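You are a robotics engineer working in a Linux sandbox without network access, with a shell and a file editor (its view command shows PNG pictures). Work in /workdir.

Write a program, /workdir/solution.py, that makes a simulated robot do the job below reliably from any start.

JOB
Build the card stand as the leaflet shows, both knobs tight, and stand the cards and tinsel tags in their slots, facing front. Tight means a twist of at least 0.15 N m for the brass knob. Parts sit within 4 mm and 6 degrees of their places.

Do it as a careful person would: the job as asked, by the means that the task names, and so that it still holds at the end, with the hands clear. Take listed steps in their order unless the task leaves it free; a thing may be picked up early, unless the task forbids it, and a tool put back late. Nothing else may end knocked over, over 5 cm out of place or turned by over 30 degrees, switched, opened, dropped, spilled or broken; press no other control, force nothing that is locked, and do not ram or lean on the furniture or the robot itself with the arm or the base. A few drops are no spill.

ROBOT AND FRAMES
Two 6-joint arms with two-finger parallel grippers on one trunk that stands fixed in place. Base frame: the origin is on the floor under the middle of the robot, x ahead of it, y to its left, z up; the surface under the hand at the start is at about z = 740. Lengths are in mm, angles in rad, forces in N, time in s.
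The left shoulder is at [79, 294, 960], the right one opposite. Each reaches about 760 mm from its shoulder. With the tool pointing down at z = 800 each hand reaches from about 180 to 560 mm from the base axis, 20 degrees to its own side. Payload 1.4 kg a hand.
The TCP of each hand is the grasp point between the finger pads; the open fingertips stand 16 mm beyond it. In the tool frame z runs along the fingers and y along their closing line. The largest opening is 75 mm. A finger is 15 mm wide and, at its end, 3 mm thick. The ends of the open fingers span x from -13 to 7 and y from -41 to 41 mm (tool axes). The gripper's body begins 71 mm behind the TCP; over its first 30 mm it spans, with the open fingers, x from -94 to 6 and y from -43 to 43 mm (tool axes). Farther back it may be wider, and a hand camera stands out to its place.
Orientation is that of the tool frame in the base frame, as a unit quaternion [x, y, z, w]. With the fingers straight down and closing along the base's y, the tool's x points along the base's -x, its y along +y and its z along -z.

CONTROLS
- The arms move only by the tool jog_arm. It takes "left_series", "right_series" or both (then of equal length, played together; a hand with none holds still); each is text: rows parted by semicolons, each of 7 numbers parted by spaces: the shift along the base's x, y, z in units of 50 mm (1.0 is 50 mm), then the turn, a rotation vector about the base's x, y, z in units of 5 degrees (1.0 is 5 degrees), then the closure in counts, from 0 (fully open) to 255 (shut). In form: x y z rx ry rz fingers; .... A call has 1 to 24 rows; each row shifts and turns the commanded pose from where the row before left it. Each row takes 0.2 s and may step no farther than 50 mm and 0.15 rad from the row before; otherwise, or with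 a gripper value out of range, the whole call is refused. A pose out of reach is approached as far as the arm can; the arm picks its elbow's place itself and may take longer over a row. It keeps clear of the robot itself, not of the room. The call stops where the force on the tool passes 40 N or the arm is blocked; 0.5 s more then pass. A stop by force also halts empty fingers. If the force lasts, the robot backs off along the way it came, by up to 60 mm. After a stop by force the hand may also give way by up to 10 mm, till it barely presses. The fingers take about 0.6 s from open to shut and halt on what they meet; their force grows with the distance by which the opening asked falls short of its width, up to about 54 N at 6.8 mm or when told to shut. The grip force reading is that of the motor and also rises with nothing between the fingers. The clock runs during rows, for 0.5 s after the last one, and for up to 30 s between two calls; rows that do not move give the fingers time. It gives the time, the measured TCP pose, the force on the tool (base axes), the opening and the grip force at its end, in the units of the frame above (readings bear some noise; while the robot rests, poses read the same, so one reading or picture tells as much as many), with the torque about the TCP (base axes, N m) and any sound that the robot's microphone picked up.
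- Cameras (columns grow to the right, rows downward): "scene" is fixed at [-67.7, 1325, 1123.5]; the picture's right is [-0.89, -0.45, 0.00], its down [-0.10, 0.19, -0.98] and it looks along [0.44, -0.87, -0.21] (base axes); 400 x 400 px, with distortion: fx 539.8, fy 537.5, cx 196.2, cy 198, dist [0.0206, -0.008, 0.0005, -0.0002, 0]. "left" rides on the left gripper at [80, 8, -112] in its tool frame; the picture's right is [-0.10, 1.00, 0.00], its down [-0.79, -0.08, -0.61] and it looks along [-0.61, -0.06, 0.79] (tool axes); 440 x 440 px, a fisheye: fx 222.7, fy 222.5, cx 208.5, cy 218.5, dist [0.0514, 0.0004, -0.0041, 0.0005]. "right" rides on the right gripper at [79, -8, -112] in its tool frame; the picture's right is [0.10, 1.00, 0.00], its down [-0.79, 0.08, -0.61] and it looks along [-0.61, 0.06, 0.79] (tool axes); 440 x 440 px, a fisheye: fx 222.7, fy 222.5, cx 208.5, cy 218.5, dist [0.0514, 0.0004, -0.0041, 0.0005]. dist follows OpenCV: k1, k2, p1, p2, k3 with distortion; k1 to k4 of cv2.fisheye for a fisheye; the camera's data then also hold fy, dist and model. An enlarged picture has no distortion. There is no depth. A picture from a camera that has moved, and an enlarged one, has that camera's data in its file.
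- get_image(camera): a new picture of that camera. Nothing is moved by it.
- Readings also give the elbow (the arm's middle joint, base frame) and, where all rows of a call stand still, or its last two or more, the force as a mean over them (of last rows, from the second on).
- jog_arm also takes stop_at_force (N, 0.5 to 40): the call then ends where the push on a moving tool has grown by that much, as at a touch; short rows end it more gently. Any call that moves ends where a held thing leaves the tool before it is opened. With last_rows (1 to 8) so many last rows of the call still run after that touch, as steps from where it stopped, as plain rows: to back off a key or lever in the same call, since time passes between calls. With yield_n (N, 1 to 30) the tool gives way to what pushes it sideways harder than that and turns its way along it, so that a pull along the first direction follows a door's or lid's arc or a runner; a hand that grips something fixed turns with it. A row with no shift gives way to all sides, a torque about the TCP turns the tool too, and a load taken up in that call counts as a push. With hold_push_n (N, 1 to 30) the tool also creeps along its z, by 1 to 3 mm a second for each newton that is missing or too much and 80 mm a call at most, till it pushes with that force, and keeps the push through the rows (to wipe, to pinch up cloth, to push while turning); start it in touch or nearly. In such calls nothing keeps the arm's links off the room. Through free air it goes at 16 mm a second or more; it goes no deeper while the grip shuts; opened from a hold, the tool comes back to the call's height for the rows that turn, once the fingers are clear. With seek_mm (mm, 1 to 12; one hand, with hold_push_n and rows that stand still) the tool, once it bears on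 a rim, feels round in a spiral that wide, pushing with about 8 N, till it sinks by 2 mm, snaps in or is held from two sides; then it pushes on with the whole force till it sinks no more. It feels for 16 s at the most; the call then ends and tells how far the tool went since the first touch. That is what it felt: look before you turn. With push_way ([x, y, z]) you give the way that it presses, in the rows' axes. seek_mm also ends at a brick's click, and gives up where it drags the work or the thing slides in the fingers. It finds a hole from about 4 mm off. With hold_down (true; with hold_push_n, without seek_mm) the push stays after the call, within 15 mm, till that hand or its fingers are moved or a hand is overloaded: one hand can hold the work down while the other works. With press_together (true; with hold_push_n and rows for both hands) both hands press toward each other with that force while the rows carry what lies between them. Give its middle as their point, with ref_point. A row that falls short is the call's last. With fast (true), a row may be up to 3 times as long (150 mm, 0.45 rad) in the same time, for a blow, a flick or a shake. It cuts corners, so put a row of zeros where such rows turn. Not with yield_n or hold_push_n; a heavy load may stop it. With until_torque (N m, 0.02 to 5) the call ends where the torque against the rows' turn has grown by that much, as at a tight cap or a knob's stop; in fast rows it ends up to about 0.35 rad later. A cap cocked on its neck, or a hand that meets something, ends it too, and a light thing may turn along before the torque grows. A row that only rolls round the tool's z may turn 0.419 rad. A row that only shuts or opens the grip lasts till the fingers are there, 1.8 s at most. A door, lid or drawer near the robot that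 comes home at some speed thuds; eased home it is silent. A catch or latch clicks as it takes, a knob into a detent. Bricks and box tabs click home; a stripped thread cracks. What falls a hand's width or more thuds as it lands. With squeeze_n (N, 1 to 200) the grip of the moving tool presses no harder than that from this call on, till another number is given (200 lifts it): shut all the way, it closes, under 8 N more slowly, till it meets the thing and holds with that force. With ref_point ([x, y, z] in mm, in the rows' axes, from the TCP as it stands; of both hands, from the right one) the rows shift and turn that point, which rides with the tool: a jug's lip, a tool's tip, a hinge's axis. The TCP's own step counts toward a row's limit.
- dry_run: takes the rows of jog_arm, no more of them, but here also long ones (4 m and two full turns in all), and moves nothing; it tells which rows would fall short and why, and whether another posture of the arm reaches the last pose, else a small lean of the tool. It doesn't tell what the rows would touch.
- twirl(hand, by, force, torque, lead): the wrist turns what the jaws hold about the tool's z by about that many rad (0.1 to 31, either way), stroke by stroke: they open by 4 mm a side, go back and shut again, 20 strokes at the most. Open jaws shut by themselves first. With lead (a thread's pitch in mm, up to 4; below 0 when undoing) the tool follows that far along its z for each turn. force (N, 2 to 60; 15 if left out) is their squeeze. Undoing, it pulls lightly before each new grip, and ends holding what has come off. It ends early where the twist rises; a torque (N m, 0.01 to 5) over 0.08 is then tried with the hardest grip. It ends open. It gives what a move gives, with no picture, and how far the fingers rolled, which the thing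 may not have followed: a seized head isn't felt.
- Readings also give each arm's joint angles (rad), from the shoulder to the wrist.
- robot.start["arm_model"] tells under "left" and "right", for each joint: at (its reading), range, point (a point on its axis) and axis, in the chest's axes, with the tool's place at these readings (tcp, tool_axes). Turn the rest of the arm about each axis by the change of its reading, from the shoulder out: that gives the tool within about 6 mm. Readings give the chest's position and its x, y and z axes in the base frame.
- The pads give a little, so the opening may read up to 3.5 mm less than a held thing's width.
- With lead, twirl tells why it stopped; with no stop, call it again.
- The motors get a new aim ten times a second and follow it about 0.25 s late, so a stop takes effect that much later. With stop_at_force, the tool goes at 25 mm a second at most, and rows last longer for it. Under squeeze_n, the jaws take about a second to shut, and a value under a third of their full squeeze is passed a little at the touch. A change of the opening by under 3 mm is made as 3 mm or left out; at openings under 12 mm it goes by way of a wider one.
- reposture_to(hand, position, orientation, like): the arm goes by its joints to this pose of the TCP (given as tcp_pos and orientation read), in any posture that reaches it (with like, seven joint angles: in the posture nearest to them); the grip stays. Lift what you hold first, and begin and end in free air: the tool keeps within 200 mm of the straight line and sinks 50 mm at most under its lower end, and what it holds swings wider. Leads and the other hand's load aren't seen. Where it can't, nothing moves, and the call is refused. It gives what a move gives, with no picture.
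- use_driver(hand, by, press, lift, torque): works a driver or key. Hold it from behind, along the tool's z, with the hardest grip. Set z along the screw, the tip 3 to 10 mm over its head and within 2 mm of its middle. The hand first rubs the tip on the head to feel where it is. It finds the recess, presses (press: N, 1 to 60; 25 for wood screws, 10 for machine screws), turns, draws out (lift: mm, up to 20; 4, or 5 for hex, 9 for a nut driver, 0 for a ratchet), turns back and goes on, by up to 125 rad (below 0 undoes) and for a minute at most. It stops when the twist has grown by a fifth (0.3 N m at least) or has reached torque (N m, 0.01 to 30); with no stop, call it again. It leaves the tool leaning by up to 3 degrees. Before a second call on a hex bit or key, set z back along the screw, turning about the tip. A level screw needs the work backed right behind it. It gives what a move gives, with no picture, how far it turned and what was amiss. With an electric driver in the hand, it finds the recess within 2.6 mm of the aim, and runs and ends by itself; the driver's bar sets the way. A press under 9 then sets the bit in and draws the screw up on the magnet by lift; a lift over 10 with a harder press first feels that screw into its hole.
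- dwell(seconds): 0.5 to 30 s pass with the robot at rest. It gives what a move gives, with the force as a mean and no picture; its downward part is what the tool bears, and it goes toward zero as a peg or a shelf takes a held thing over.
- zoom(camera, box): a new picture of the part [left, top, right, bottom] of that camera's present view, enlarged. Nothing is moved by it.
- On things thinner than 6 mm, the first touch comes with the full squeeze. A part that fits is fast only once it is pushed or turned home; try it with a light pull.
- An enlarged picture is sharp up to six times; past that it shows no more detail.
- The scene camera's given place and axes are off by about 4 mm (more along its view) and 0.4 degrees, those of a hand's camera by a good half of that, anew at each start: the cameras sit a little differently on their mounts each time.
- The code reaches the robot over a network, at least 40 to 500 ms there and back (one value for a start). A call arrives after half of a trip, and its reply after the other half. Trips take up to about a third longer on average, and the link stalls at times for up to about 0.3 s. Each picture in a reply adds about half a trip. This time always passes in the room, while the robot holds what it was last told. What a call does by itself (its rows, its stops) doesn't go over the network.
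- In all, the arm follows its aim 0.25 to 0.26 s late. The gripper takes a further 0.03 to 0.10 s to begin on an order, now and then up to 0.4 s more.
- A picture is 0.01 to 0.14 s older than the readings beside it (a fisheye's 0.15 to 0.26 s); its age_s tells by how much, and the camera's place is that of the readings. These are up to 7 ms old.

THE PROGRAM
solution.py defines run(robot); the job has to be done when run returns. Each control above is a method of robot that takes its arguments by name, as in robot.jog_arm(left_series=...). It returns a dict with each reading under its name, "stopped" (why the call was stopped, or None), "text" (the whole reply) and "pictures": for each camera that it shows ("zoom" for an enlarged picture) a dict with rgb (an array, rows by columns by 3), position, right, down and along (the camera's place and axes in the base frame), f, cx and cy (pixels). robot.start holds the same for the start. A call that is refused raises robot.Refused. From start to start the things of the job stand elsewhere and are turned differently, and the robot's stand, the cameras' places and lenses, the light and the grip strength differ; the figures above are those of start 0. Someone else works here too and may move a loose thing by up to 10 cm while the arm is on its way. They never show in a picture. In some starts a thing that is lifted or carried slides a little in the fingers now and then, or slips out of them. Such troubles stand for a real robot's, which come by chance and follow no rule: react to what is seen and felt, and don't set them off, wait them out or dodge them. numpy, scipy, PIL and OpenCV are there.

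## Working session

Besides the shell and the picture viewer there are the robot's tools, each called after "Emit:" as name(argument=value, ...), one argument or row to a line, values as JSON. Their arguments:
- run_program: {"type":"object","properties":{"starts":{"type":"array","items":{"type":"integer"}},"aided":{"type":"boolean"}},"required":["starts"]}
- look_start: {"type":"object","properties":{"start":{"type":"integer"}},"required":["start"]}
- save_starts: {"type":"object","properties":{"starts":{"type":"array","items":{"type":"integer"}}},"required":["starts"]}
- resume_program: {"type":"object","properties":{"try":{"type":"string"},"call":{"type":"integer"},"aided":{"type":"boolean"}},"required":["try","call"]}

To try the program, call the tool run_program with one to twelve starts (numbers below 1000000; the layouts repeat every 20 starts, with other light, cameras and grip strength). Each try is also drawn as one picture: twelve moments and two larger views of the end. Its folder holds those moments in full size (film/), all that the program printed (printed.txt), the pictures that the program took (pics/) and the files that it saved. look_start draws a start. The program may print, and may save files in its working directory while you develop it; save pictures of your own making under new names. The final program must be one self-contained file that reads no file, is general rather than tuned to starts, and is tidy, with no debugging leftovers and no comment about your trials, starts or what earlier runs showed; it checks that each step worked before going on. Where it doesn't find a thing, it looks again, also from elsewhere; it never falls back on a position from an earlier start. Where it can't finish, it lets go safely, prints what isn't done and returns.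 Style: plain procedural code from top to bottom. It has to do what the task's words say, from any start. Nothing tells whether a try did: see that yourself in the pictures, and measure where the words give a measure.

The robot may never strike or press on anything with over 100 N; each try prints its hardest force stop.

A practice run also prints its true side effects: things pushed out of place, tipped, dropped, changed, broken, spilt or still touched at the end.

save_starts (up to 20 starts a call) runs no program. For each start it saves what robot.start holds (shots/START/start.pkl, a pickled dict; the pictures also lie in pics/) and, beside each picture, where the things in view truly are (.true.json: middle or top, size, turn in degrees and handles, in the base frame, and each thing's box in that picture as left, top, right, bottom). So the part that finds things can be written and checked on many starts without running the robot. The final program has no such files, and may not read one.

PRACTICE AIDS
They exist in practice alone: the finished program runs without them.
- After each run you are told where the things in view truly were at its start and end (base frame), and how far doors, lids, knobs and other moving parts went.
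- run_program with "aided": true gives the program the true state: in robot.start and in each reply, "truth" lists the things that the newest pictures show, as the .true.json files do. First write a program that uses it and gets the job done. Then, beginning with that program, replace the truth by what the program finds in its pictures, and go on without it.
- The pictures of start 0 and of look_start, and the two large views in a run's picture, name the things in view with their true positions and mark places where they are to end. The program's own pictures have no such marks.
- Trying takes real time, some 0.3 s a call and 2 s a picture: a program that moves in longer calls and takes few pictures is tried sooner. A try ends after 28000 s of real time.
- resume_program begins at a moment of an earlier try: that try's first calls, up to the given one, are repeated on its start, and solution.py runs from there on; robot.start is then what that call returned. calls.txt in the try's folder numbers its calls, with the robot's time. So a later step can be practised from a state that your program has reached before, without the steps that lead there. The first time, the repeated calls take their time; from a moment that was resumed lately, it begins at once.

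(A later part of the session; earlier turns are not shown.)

Emit:
run_program(
  starts=[0,1,2,3,4,5,6,7,8,9],
)

```text
start 0: the program ran to its end; ended at 318 s after 158 calls; force stops 0; side effects: none; picture: runs/039_start0/film.png
truly, at the start (base frame, mm): stand base middle [522.0, 12.0, 768.0], turned -99.0 degrees; stepped side middle [323.0, -377.0, 804.0], turned -93.0 degrees; stepped side middle [403.0, -382.0, 804.0], turned -93.0 degrees; red rail middle [466.0, 295.0, 770.0], turned -1.0 degrees; green rail middle [444.0, 491.0, 759.0], turned 40.0 degrees; blue rail middle [346.0, 83.0, 773.0], turned -101.0 degrees; post middle [298.0, 29.0, 753.0], turned 170.0 degrees; post middle [342.0, 28.0, 753.0], turned -176.0 degrees; top bar middle [467.0, 347.0, 767.0], turned -1.0 degrees; tinsel tag middle [350.0, -255.0, 795.0], turned -93.0 degrees; tinsel tag middle [393.0, -258.0, 795.0], turned -93.0 degrees; tinsel tag middle [479.0, -263.0, 795.0], turned -93.0 degrees; tinsel tag middle [565.0, -268.0, 795.0], turned -93.0 degrees; tinsel tag middle [307.0, -253.0, 795.0], turned -93.0 degrees; tinsel tag middle [436.0, -260.0, 795.0], turned -93.0 degrees; tinsel tag middle [522.0, -265.0, 795.0], turned -93.0 degrees
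truly, at the end (base frame, mm): stand base middle [464.0, 11.0, 768.0], turned -91.0 degrees; stepped side middle [448.0, 129.0, 806.0], turned -1.0 degrees; stepped side middle [458.0, -420.0, 806.0], turned -94.0 degrees; red rail middle [466.0, 295.0, 770.0], turned -1.0 degrees; green rail middle [444.0, 491.0, 759.0], turned 40.0 degrees; blue rail middle [346.0, 83.0, 773.0], turned -101.0 degrees; post middle [298.0, 29.0, 753.0], turned 170.0 degrees; post middle [342.0, 28.0, 753.0], turned -176.0 degrees; top bar middle [467.0, 347.0, 767.0], turned -1.0 degrees; tinsel tag middle [350.0, -255.0, 795.0], turned -93.0 degrees; tinsel tag middle [393.0, -258.0, 795.0], turned -93.0 degrees; tinsel tag middle [479.0, -263.0, 795.0], turned -93.0 degrees; tinsel tag middle [565.0, -268.0, 795.0], turned -93.0 degrees; tinsel tag middle [307.0, -253.0, 795.0], turned -93.0 degrees; tinsel tag middle [436.0, -260.0, 795.0], turned -93.0 degrees; tinsel tag middle [522.0, -265.0, 795.0], turned -93.0 degrees
side 1: dropped for practice
side 1: cannot find the side 1
side 1: no grip on the side 1
side 1: cannot find the side 1
side 1: cannot find the side 1
side 1: cannot find the side 1
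side 1: cannot find the side 1
side 1: cannot find the side 1
Not done: side 1, red rail, green rail, blue rail, post 0, post 1, bar, knob 0, knob 1, winter card, navy card, yellow card, tag 0, tag 3, tag 5, tag 1, tag 2, tag 4, tag 6

start 1: the program ran to its end; ended at 1540 s after 663 calls; force stops 0; side effects: share knob0 on the floor; picture: runs/039_start1/film.png
truly, at the start (base frame, mm): stand base middle [553.0, -62.0, 768.0], turned -93.0 degrees; stepped side middle [394.0, -438.0, 804.0], turned -91.0 degrees; stepped side middle [474.0, -439.0, 804.0], turned -91.0 degrees; red rail middle [503.0, 249.0, 770.0], turned -1.0 degrees; green rail middle [546.0, 427.0, 753.0], turned -16.0 degrees; blue rail middle [538.0, 132.0, 751.0], turned -4.0 degrees; post middle [341.0, 10.0, 753.0], turned 89.0 degrees; post middle [385.0, 9.0, 753.0], turned 89.0 degrees; top bar middle [504.0, 301.0, 767.0], turned -1.0 degrees; tinsel tag middle [416.0, -315.0, 795.0], turned -91.0 degrees; tinsel tag middle [459.0, -316.0, 795.0], turned -91.0 degrees; tinsel tag middle [545.0, -318.0, 795.0], turned -91.0 degrees; tinsel tag middle [631.0, -319.0, 795.0], turned -91.0 degrees; tinsel tag middle [373.0, -315.0, 795.0], turned -91.0 degrees; tinsel tag middle [502.0, -317.0, 795.0], turned -91.0 degrees; tinsel tag middle [588.0, -318.0, 795.0], turned -91.0 degrees
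truly, at the end (base frame, mm): stand base middle [486.0, -63.0, 768.0], turned -90.0 degrees; stepped side middle [467.0, 55.0, 806.0], turned 1.0 degrees; stepped side middle [469.0, -181.0, 806.0], turned 0.0 degrees; red rail middle [428.0, -63.0, 787.0], turned -90.0 degrees; green rail middle [468.0, -64.0, 825.0], turned -89.0 degrees; blue rail middle [508.0, -62.0, 863.0], turned -89.0 degrees; post middle [551.0, 86.0, 865.0], turned -91.0 degrees; post middle [553.0, -210.0, 865.0], turned -180.0 degrees; top bar middle [552.0, -63.0, 946.0], turned 90.0 degrees; tinsel tag middle [416.0, -315.0, 795.0], turned -91.0 degrees; tinsel tag middle [459.0, -316.0, 795.0], turned -91.0 degrees; tinsel tag middle [545.0, -318.0, 795.0], turned -91.0 degrees; tinsel tag middle [631.0, -319.0, 795.0], turned -91.0 degrees; tinsel tag middle [373.0, -315.0, 795.0], turned -91.0 degrees; tinsel tag middle [502.0, -317.0, 795.0], turned -91.0 degrees; tinsel tag middle [588.0, -318.0, 795.0], turned -91.0 degrees
side 0: dropped for practice
bar: dropped for practice
knob 1: dropped for practice
knob 1: cannot find the knob 1
knob 1: cannot find the knob 1
knob 1: cannot find the knob 1
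knob 1: the knob 1 is not where it was
knob 1: cannot find the knob 1
knob 1: the knob 1 is not where it was
knob 1: cannot find the knob 1
Not done: knob 1, winter card, navy card, yellow card, tag 0, tag 3, tag 5, tag 1, tag 2, tag 4, tag 6

start 2: the program ran to its end; ended at 314 s after 138 calls; force stops 0; side effects: none; picture: runs/039_start2/film.png
truly, at the start (base frame, mm): stand base middle [552.0, -75.0, 768.0], turned -93.0 degrees; stepped side middle [393.0, -438.0, 804.0], turned -90.0 degrees; stepped side middle [473.0, -438.0, 804.0], turned -90.0 degrees; red rail middle [520.0, 253.0, 770.0], turned 11.0 degrees; green rail middle [492.0, 442.0, 759.0], turned 159.0 degrees; blue rail middle [530.0, 202.0, 770.0], turned 11.0 degrees; post middle [357.0, 4.0, 753.0], turned 95.0 degrees; post middle [401.0, 8.0, 753.0], turned 95.0 degrees; top bar middle [510.0, 304.0, 767.0], turned 11.0 degrees; tinsel tag middle [414.0, -315.0, 795.0], turned -90.0 degrees; tinsel tag middle [456.0, -315.0, 795.0], turned -90.0 degrees; tinsel tag middle [542.0, -315.0, 795.0], turned -90.0 degrees; tinsel tag middle [628.0, -315.0, 795.0], turned -90.0 degrees; tinsel tag middle [370.0, -315.0, 795.0], turned -90.0 degrees; tinsel tag middle [500.0, -315.0, 795.0], turned -90.0 degrees; tinsel tag middle [585.0, -315.0, 795.0], turned -90.0 degrees
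truly, at the end (base frame, mm): stand base middle [492.0, -75.0, 768.0], turned -89.0 degrees; stepped side middle [429.0, -417.0, 818.0], turned -92.0 degrees; stepped side middle [473.0, -438.0, 804.0], turned -90.0 degrees; red rail middle [520.0, 253.0, 770.0], turned 11.0 degrees; green rail middle [492.0, 442.0, 759.0], turned 159.0 degrees; blue rail middle [530.0, 202.0, 770.0], turned 11.0 degrees; post middle [329.0, 6.0, 753.0], turned 103.0 degrees; post middle [372.0, 7.0, 753.0], turned 103.0 degrees; top bar middle [510.0, 304.0, 767.0], turned 11.0 degrees; tinsel tag middle [413.0, -315.0, 795.0], turned -90.0 degrees; tinsel tag middle [456.0, -315.0, 795.0], turned -90.0 degrees; tinsel tag middle [542.0, -315.0, 795.0], turned -90.0 degrees; tinsel tag middle [628.0, -315.0, 795.0], turned -90.0 degrees; tinsel tag middle [370.0, -315.0, 795.0], turned -90.0 degrees; tinsel tag middle [499.0, -315.0, 795.0], turned -90.0 degrees; tinsel tag middle [585.0, -315.0, 795.0], turned -90.0 degrees
side 0: dropped for practice
side 0: no grip on the side 0
side 0: no grip on the side 0
side 0: no grip on the side 0
side 0: no grip on the side 0
side 0: no grip on the side 0
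side 0: cannot find the side 0
side 0: cannot find the side 0
Not done: side 0, side 1, red rail, green rail, blue rail, post 0, post 1, bar, knob 0, knob 1, winter card, navy card, yellow card, tag 0, tag 3, tag 5, tag 1, tag 2, tag 4, tag 6

start 3: the program ran to its end; ended at 369 s after 165 calls; force stops 0; side effects: none; picture: runs/039_start3/film.png
truly, at the start (base frame, mm): stand base middle [578.0, 101.0, 768.0], turned -81.0 degrees; stepped side middle [393.0, -288.0, 804.0], turned -90.0 degrees; stepped side middle [473.0, -288.0, 804.0], turned -90.0 degrees; red rail middle [533.0, 398.0, 770.0], turned 2.0 degrees; green rail middle [529.0, 502.0, 770.0], turned 2.0 degrees; blue rail middle [570.0, 359.0, 770.0], turned 1.0 degrees; post middle [341.0, 134.0, 753.0], turned 88.0 degrees; post middle [385.0, 132.0, 753.0], turned 88.0 degrees; top bar middle [531.0, 450.0, 767.0], turned 2.0 degrees; tinsel tag middle [413.0, -165.0, 795.0], turned -90.0 degrees; tinsel tag middle [456.0, -165.0, 795.0], turned -90.0 degrees; tinsel tag middle [542.0, -165.0, 795.0], turned -90.0 degrees; tinsel tag middle [628.0, -165.0, 795.0], turned -90.0 degrees; tinsel tag middle [370.0, -165.0, 795.0], turned -90.0 degrees; tinsel tag middle [499.0, -165.0, 795.0], turned -90.0 degrees; tinsel tag middle [585.0, -165.0, 795.0], turned -90.0 degrees
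truly, at the end (base frame, mm): stand base middle [491.0, 102.0, 768.0], turned -91.0 degrees; stepped side middle [434.0, -288.0, 818.0], turned -90.0 degrees; stepped side middle [473.0, -288.0, 804.0], turned -90.0 degrees; red rail middle [533.0, 398.0, 770.0], turned 2.0 degrees; green rail middle [529.0, 502.0, 770.0], turned 2.0 degrees; blue rail middle [570.0, 359.0, 770.0], turned 1.0 degrees; post middle [327.0, 134.0, 753.0], turned 98.0 degrees; post middle [371.0, 133.0, 753.0], turned 98.0 degrees; top bar middle [531.0, 450.0, 767.0], turned 2.0 degrees; tinsel tag middle [413.0, -165.0, 795.0], turned -90.0 degrees; tinsel tag middle [456.0, -165.0, 795.0], turned -90.0 degrees; tinsel tag middle [542.0, -165.0, 795.0], turned -90.0 degrees; tinsel tag middle [628.0, -165.0, 795.0], turned -90.0 degrees; tinsel tag middle [370.0, -165.0, 795.0], turned -90.0 degrees; tinsel tag middle [499.0, -165.0, 795.0], turned -90.0 degrees; tinsel tag middle [585.0, -165.0, 795.0], turned -90.0 degrees
side 0: dropped for practice
side 0: no grip on the side 0
side 0: cannot find the side 0
side 0: no grip on the side 0
side 0: cannot find the side 0
side 0: no grip on the side 0
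side 0: no grip on the side 0
side 0: cannot find the side 0
Not done: side 0, side 1, red rail, green rail, blue rail, post 0, post 1, bar, knob 0, knob 1, winter card, navy card, yellow card, tag 0, tag 3, tag 5, tag 1, tag 2, tag 4, tag 6

start 4: the program ran to its end; ended at 358 s after 168 calls; force stops 0; side effects: none; picture: runs/039_start4/film.png
truly, at the start (base frame, mm): stand base middle [547.0, 47.0, 768.0], turned -88.0 degrees; stepped side middle [347.0, -341.0, 804.0], turned -89.0 degrees; stepped side middle [427.0, -340.0, 804.0], turned -89.0 degrees; red rail middle [456.0, 350.0, 770.0], turned -3.0 degrees; green rail middle [462.0, 454.0, 770.0], turned -3.0 degrees; blue rail middle [453.0, 298.0, 770.0], turned -3.0 degrees; post middle [353.0, 119.0, 753.0], turned 87.0 degrees; post middle [397.0, 117.0, 753.0], turned 87.0 degrees; top bar middle [459.0, 402.0, 767.0], turned -3.0 degrees; tinsel tag middle [364.0, -218.0, 795.0], turned -89.0 degrees; tinsel tag middle [407.0, -217.0, 795.0], turned -89.0 degrees; tinsel tag middle [493.0, -215.0, 795.0], turned -89.0 degrees; tinsel tag middle [579.0, -213.0, 795.0], turned -89.0 degrees; tinsel tag middle [321.0, -219.0, 795.0], turned -89.0 degrees; tinsel tag middle [450.0, -216.0, 795.0], turned -89.0 degrees; tinsel tag middle [536.0, -214.0, 795.0], turned -89.0 degrees
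truly, at the end (base frame, mm): stand base middle [481.0, 47.0, 768.0], turned -91.0 degrees; stepped side middle [466.0, 166.0, 806.0], turned -2.0 degrees; stepped side middle [461.0, -327.0, 818.0], turned -90.0 degrees; red rail middle [456.0, 350.0, 770.0], turned -3.0 degrees; green rail middle [462.0, 454.0, 770.0], turned -3.0 degrees; blue rail middle [453.0, 298.0, 770.0], turned -3.0 degrees; post middle [322.0, 120.0, 753.0], turned 98.0 degrees; post middle [366.0, 119.0, 753.0], turned 98.0 degrees; top bar middle [459.0, 402.0, 767.0], turned -3.0 degrees; tinsel tag middle [364.0, -218.0, 795.0], turned -89.0 degrees; tinsel tag middle [407.0, -217.0, 795.0], turned -89.0 degrees; tinsel tag middle [493.0, -215.0, 795.0], turned -89.0 degrees; tinsel tag middle [579.0, -213.0, 795.0], turned -89.0 degrees; tinsel tag middle [321.0, -219.0, 795.0], turned -89.0 degrees; tinsel tag middle [450.0, -216.0, 795.0], turned -89.0 degrees; tinsel tag middle [536.0, -214.0, 795.0], turned -89.0 degrees
side 1: dropped for practice
side 1: no grip on the side 1
side 1: cannot find the side 1
side 1: cannot find the side 1
side 1: cannot find the side 1
side 1: cannot find the side 1
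side 1: cannot find the side 1
side 1: cannot find the side 1
Not done: side 1, red rail, green rail, blue rail, post 0, post 1, bar, knob 0, knob 1, winter card, navy card, yellow card, tag 0, tag 3, tag 5, tag 1, tag 2, tag 4, tag 6

start 5: the program ran to its end; ended at 330 s after 128 calls; force stops 1, the hardest at 40 N; side effects: none; picture: runs/039_start5/film.png
truly, at the start (base frame, mm): stand base middle [424.0, 97.0, 768.0], turned -89.0 degrees; stepped side middle [232.0, -286.0, 804.0], turned -91.0 degrees; stepped side middle [312.0, -288.0, 804.0], turned -91.0 degrees; red rail middle [364.0, 405.0, 770.0], turned 2.0 degrees; green rail middle [360.0, 509.0, 770.0], turned 2.0 degrees; blue rail middle [366.0, 353.0, 770.0], turned 2.0 degrees; post middle [233.0, 131.0, 753.0], turned 84.0 degrees; post middle [277.0, 126.0, 753.0], turned 84.0 degrees; top bar middle [362.0, 457.0, 767.0], turned 2.0 degrees; tinsel tag middle [254.0, -164.0, 795.0], turned -91.0 degrees; tinsel tag middle [297.0, -164.0, 795.0], turned -91.0 degrees; tinsel tag middle [383.0, -166.0, 795.0], turned -91.0 degrees; tinsel tag middle [469.0, -167.0, 795.0], turned -91.0 degrees; tinsel tag middle [211.0, -163.0, 795.0], turned -91.0 degrees; tinsel tag middle [340.0, -165.0, 795.0], turned -91.0 degrees; tinsel tag middle [426.0, -166.0, 795.0], turned -91.0 degrees
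truly, at the end (base frame, mm): stand base middle [424.0, 97.0, 768.0], turned -89.0 degrees; stepped side middle [253.0, -264.0, 818.0], turned -90.0 degrees; stepped side middle [312.0, -288.0, 804.0], turned -91.0 degrees; red rail middle [364.0, 405.0, 770.0], turned 2.0 degrees; green rail middle [360.0, 509.0, 770.0], turned 2.0 degrees; blue rail middle [366.0, 353.0, 770.0], turned 2.0 degrees; post middle [233.0, 131.0, 753.0], turned 84.0 degrees; post middle [277.0, 126.0, 753.0], turned 84.0 degrees; top bar middle [362.0, 457.0, 767.0], turned 2.0 degrees; tinsel tag middle [254.0, -164.0, 795.0], turned -91.0 degrees; tinsel tag middle [297.0, -164.0, 795.0], turned -91.0 degrees; tinsel tag middle [383.0, -166.0, 795.0], turned -91.0 degrees; tinsel tag middle [469.0, -167.0, 795.0], turned -91.0 degrees; tinsel tag middle [211.0, -163.0, 795.0], turned -91.0 degrees; tinsel tag middle [340.0, -165.0, 795.0], turned -91.0 degrees; tinsel tag middle [426.0, -166.0, 795.0], turned -91.0 degrees
side 0: dropped for practice
side 0: no grip on the side 0
side 0: no grip on the side 0
side 0: no grip on the side 0
side 0: no grip on the side 0
side 0: no grip on the side 0
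side 0: stopped in row 13 (right hand): the force on the tool passed its limit at 40 N (the readings are from after the stop); the commanded pose is now the measured one
side 0: no grip on the side 0
Not done: side 0, side 1, red rail, green rail, blue rail, post 0, post 1, bar, knob 0, knob 1, winter card, navy card, yellow card, tag 0, tag 3, tag 5, tag 1, tag 2, tag 4, tag 6

start 6: the program ran to its end; ended at 351 s after 151 calls; force stops 0; side effects: none; picture: runs/039_start6/film.png
truly, at the start (base frame, mm): stand base middle [545.0, 36.0, 768.0], turned -86.0 degrees; stepped side middle [325.0, -337.0, 804.0], turned -92.0 degrees; stepped side middle [405.0, -340.0, 804.0], turned -92.0 degrees; red rail middle [482.0, 346.0, 770.0], turned 10.0 degrees; green rail middle [489.0, 468.0, 770.0], turned -160.0 degrees; blue rail middle [491.0, 294.0, 770.0], turned 10.0 degrees; post middle [330.0, 113.0, 753.0], turned 78.0 degrees; post middle [373.0, 104.0, 753.0], turned 78.0 degrees; top bar middle [472.0, 397.0, 767.0], turned 10.0 degrees; tinsel tag middle [350.0, -215.0, 795.0], turned -92.0 degrees; tinsel tag middle [393.0, -216.0, 795.0], turned -92.0 degrees; tinsel tag middle [479.0, -219.0, 795.0], turned -92.0 degrees; tinsel tag middle [565.0, -222.0, 795.0], turned -92.0 degrees; tinsel tag middle [307.0, -213.0, 795.0], turned -92.0 degrees; tinsel tag middle [436.0, -218.0, 795.0], turned -92.0 degrees; tinsel tag middle [522.0, -221.0, 795.0], turned -92.0 degrees
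truly, at the end (base frame, mm): stand base middle [483.0, 35.0, 768.0], turned -90.0 degrees; stepped side middle [465.0, 153.0, 806.0], turned 0.0 degrees; stepped side middle [443.0, -335.0, 818.0], turned -93.0 degrees; red rail middle [482.0, 346.0, 770.0], turned 10.0 degrees; green rail middle [489.0, 468.0, 770.0], turned -160.0 degrees; blue rail middle [491.0, 294.0, 770.0], turned 10.0 degrees; post middle [311.0, 112.0, 753.0], turned 88.0 degrees; post middle [355.0, 108.0, 753.0], turned 88.0 degrees; top bar middle [472.0, 397.0, 767.0], turned 10.0 degrees; tinsel tag middle [350.0, -215.0, 795.0], turned -92.0 degrees; tinsel tag middle [393.0, -216.0, 795.0], turned -92.0 degrees; tinsel tag middle [479.0, -219.0, 795.0], turned -92.0 degrees; tinsel tag middle [565.0, -222.0, 795.0], turned -92.0 degrees; tinsel tag middle [307.0, -213.0, 795.0], turned -92.0 degrees; tinsel tag middle [436.0, -218.0, 795.0], turned -92.0 degrees; tinsel tag middle [522.0, -221.0, 795.0], turned -92.0 degrees
side 1: dropped for practice
side 1: no grip on the side 1
side 1: no grip on the side 1
side 1: no grip on the side 1
side 1: no grip on the side 1
side 1: no grip on the side 1
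side 1: no grip on the side 1
side 1: no grip on the side 1
Not done: side 1, red rail, green rail, blue rail, post 0, post 1, bar, knob 0, knob 1, winter card, navy card, yellow card, tag 0, tag 3, tag 5, tag 1, tag 2, tag 4, tag 6

start 7: the program ran to its end; ended at 378 s after 183 calls; force stops 0; side effects: none; picture: runs/039_start7/film.png
truly, at the start (base frame, mm): stand base middle [507.0, 15.0, 768.0], turned -98.0 degrees; stepped side middle [356.0, -386.0, 804.0], turned -91.0 degrees; stepped side middle [436.0, -388.0, 804.0], turned -91.0 degrees; red rail middle [461.0, 298.0, 770.0], turned -1.0 degrees; green rail middle [428.0, 415.0, 770.0], turned 2.0 degrees; blue rail middle [460.0, 246.0, 770.0], turned -1.0 degrees; post middle [305.0, 30.0, 753.0], turned 91.0 degrees; post middle [349.0, 31.0, 753.0], turned 91.0 degrees; top bar middle [462.0, 350.0, 767.0], turned -1.0 degrees; tinsel tag middle [378.0, -264.0, 795.0], turned -91.0 degrees; tinsel tag middle [421.0, -264.0, 795.0], turned -91.0 degrees; tinsel tag middle [507.0, -265.0, 795.0], turned -91.0 degrees; tinsel tag middle [593.0, -267.0, 795.0], turned -91.0 degrees; tinsel tag middle [335.0, -263.0, 795.0], turned -91.0 degrees; tinsel tag middle [464.0, -265.0, 795.0], turned -91.0 degrees; tinsel tag middle [550.0, -266.0, 795.0], turned -91.0 degrees
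truly, at the end (base frame, mm): stand base middle [469.0, 12.0, 768.0], turned -91.0 degrees; stepped side middle [453.0, 130.0, 806.0], turned -1.0 degrees; stepped side middle [436.0, -387.0, 804.0], turned -91.0 degrees; red rail middle [461.0, 298.0, 770.0], turned -1.0 degrees; green rail middle [428.0, 415.0, 770.0], turned 2.0 degrees; blue rail middle [460.0, 246.0, 770.0], turned -1.0 degrees; post middle [305.0, 30.0, 753.0], turned 91.0 degrees; post middle [349.0, 31.0, 753.0], turned 91.0 degrees; top bar middle [462.0, 350.0, 767.0], turned -1.0 degrees; tinsel tag middle [378.0, -264.0, 795.0], turned -91.0 degrees; tinsel tag middle [420.0, -264.0, 795.0], turned -91.0 degrees; tinsel tag middle [506.0, -265.0, 795.0], turned -91.0 degrees; tinsel tag middle [592.0, -267.0, 795.0], turned -91.0 degrees; tinsel tag middle [334.0, -263.0, 795.0], turned -91.0 degrees; tinsel tag middle [464.0, -265.0, 795.0], turned -91.0 degrees; tinsel tag middle [549.0, -266.0, 795.0], turned -91.0 degrees
side 1: dropped for practice
side 1: no grip on the side 1
side 1: no grip on the side 1
side 1: no grip on the side 1
side 1: no grip on the side 1
side 1: no grip on the side 1
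side 1: cannot find the side 1
side 1: cannot find the side 1
Not done: side 1, red rail, green rail, blue rail, post 0, post 1, bar, knob 0, knob 1, winter card, navy card, yellow card, tag 0, tag 3, tag 5, tag 1, tag 2, tag 4, tag 6

start 8: the program ran to its end; ended at 1396 s after 628 calls; force stops 0; side effects: none; picture: runs/039_start8/film.png
truly, at the start (base frame, mm): stand base middle [506.0, 44.0, 768.0], turned -97.0 degrees; stepped side middle [354.0, -331.0, 804.0], turned -92.0 degrees; stepped side middle [434.0, -333.0, 804.0], turned -92.0 degrees; red rail middle [460.0, 348.0, 770.0], turned -5.0 degrees; green rail middle [505.0, 513.0, 751.0], turned 169.0 degrees; blue rail middle [455.0, 297.0, 770.0], turned -5.0 degrees; post middle [304.0, 104.0, 753.0], turned 85.0 degrees; post middle [347.0, 101.0, 753.0], turned 85.0 degrees; top bar middle [464.0, 400.0, 767.0], turned -5.0 degrees; tinsel tag middle [378.0, -208.0, 795.0], turned -92.0 degrees; tinsel tag middle [420.0, -210.0, 795.0], turned -92.0 degrees; tinsel tag middle [506.0, -212.0, 795.0], turned -92.0 degrees; tinsel tag middle [592.0, -214.0, 795.0], turned -92.0 degrees; tinsel tag middle [334.0, -207.0, 795.0], turned -92.0 degrees; tinsel tag middle [464.0, -211.0, 795.0], turned -92.0 degrees; tinsel tag middle [549.0, -213.0, 795.0], turned -92.0 degrees
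truly, at the end (base frame, mm): stand base middle [477.0, 43.0, 768.0], turned -91.0 degrees; stepped side middle [460.0, 161.0, 806.0], turned -1.0 degrees; stepped side middle [457.0, -75.0, 806.0], turned -1.0 degrees; red rail middle [418.0, 43.0, 787.0], turned -91.0 degrees; green rail middle [459.0, 44.0, 825.0], turned -91.0 degrees; blue rail middle [499.0, 42.0, 863.0], turned -90.0 degrees; post middle [544.0, 190.0, 865.0], turned -92.0 degrees; post middle [542.0, -106.0, 865.0], turned -1.0 degrees; top bar middle [543.0, 42.0, 946.0], turned -91.0 degrees; tinsel tag middle [377.0, -208.0, 795.0], turned -92.0 degrees; tinsel tag middle [420.0, -210.0, 795.0], turned -92.0 degrees; tinsel tag middle [506.0, -212.0, 795.0], turned -92.0 degrees; tinsel tag middle [592.0, -214.0, 795.0], turned -92.0 degrees; tinsel tag middle [334.0, -207.0, 795.0], turned -92.0 degrees; tinsel tag middle [463.0, -211.0, 795.0], turned -92.0 degrees; tinsel tag middle [549.0, -213.0, 795.0], turned -92.0 degrees
side 0: dropped for practice
red rail: the slots of the red rail face another way
blue rail: the slots of the blue rail face another way
post 1: dropped for practice
knob 1: dropped for practice
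knob 1: cannot find the knob 1
knob 1: cannot find the knob 1
knob 1: cannot find the knob 1
knob 1: cannot find the knob 1
knob 1: cannot find the knob 1
knob 1: cannot find the knob 1
knob 1: cannot find the knob 1
Not done: knob 1, winter card, navy card, yellow card, tag 0, tag 3, tag 5, tag 1, tag 2, tag 4, tag 6

start 9: the program ran to its end; ended at 1060 s after 481 calls; force stops 0; side effects: none; picture: runs/039_start9/film.png
truly, at the start (base frame, mm): stand base middle [436.0, 119.0, 768.0], turned -86.0 degrees; stepped side middle [243.0, -280.0, 804.0], turned -90.0 degrees; stepped side middle [323.0, -280.0, 804.0], turned -90.0 degrees; red rail middle [378.0, 399.0, 770.0], turned 0.0 degrees; green rail middle [393.0, 564.0, 753.0], turned 1.0 degrees; blue rail middle [378.0, 347.0, 770.0], turned 0.0 degrees; post middle [209.0, 163.0, 753.0], turned 88.0 degrees; post middle [253.0, 161.0, 753.0], turned 88.0 degrees; top bar middle [378.0, 451.0, 767.0], turned 0.0 degrees; tinsel tag middle [264.0, -157.0, 795.0], turned -90.0 degrees; tinsel tag middle [306.0, -157.0, 795.0], turned -90.0 degrees; tinsel tag middle [392.0, -157.0, 795.0], turned -90.0 degrees; tinsel tag middle [478.0, -157.0, 795.0], turned -90.0 degrees; tinsel tag middle [220.0, -157.0, 795.0], turned -90.0 degrees; tinsel tag middle [350.0, -157.0, 795.0], turned -90.0 degrees; tinsel tag middle [435.0, -157.0, 795.0], turned -90.0 degrees
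truly, at the end (base frame, mm): stand base middle [435.0, 119.0, 768.0], turned -86.0 degrees; stepped side middle [409.0, 236.0, 806.0], turned 4.0 degrees; stepped side middle [426.0, 0.0, 806.0], turned 4.0 degrees; red rail middle [377.0, 115.0, 787.0], turned -86.0 degrees; green rail middle [417.0, 117.0, 825.0], turned -86.0 degrees; blue rail middle [457.0, 120.0, 863.0], turned -86.0 degrees; post middle [490.0, 272.0, 865.0], turned 92.0 degrees; post middle [513.0, -23.0, 865.0], turned -86.0 degrees; top bar middle [501.0, 123.0, 946.0], turned 94.0 degrees; tinsel tag middle [264.0, -157.0, 795.0], turned -90.0 degrees; tinsel tag middle [306.0, -157.0, 795.0], turned -90.0 degrees; tinsel tag middle [392.0, -157.0, 795.0], turned -90.0 degrees; tinsel tag middle [478.0, -157.0, 795.0], turned -90.0 degrees; tinsel tag middle [220.0, -157.0, 795.0], turned -90.0 degrees; tinsel tag middle [350.0, -157.0, 795.0], turned -90.0 degrees; tinsel tag middle [435.0, -157.0, 795.0], turned -90.0 degrees
side 1: dropped for practice
bar: dropped for practice
knob 1: dropped for practice
knob 1: no grip on the knob 1
knob 1: no grip on the knob 1
knob 1: no grip on the knob 1
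knob 1: no grip on the knob 1
knob 1: no grip on the knob 1
knob 1: no grip on the knob 1
knob 1: no grip on the knob 1
Not done: knob 1, winter card, navy card, yellow card, tag 0, tag 3, tag 5, tag 1, tag 2, tag 4, tag 6
```

```bash
cd /workdir; ls; ls dev runs* 2>/dev/null | head -80; wc -l dev/p*.py
```

```text
__pycache__
bak
dev
pics
runs
shots
solution.py
start0
dev:
cards.py
crop.py
devlib.py
dg.sh
dv.py
e1.py
e2.py
ed.py
er.py
gl.sh
harness.py
jumps.py
k1.py
k2.py
k3.py
k4.py
k5.py
k6.py
kn.py
kp.py
lg.py
lk.py
mk.py
mont.py
near.py
old
p1_math.py
p2_vision.py
p3_models.py
p4_world.py
p5_motion.py
p6_look.py
p7_grips.py
p8_job.py
p9_run.py
reg.py
sl.py
st.py
t.py
t1.py
t2.py
t3.py
t4.py
t5.py
t6.py
t7.py
t8.py
tt.py
why.py
x1.py
x2.py
x3.py
x4.py
x5.py
x6.py
x7.py
x8.py
x9.py

runs:
035_start101
035_start102
035_start107
035_start88
035_start89
035_start90
035_start91
035_start92
035_start93
035_start94
038_start100
038_start103
038_start104
038_start105
038_start106
038_start95
038_start96
038_start97
038_start98
   154 dev/p1_math.py
   308 dev/p2_vision.py
   101 dev/p3_models.py
   190 dev/p4_world.py
   280 dev/p5_motion.py
   354 dev/p6_look.py
   312 dev/p7_grips.py
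   614 dev/p8_job.py
    50 dev/p9_run.py
  2363 total
```

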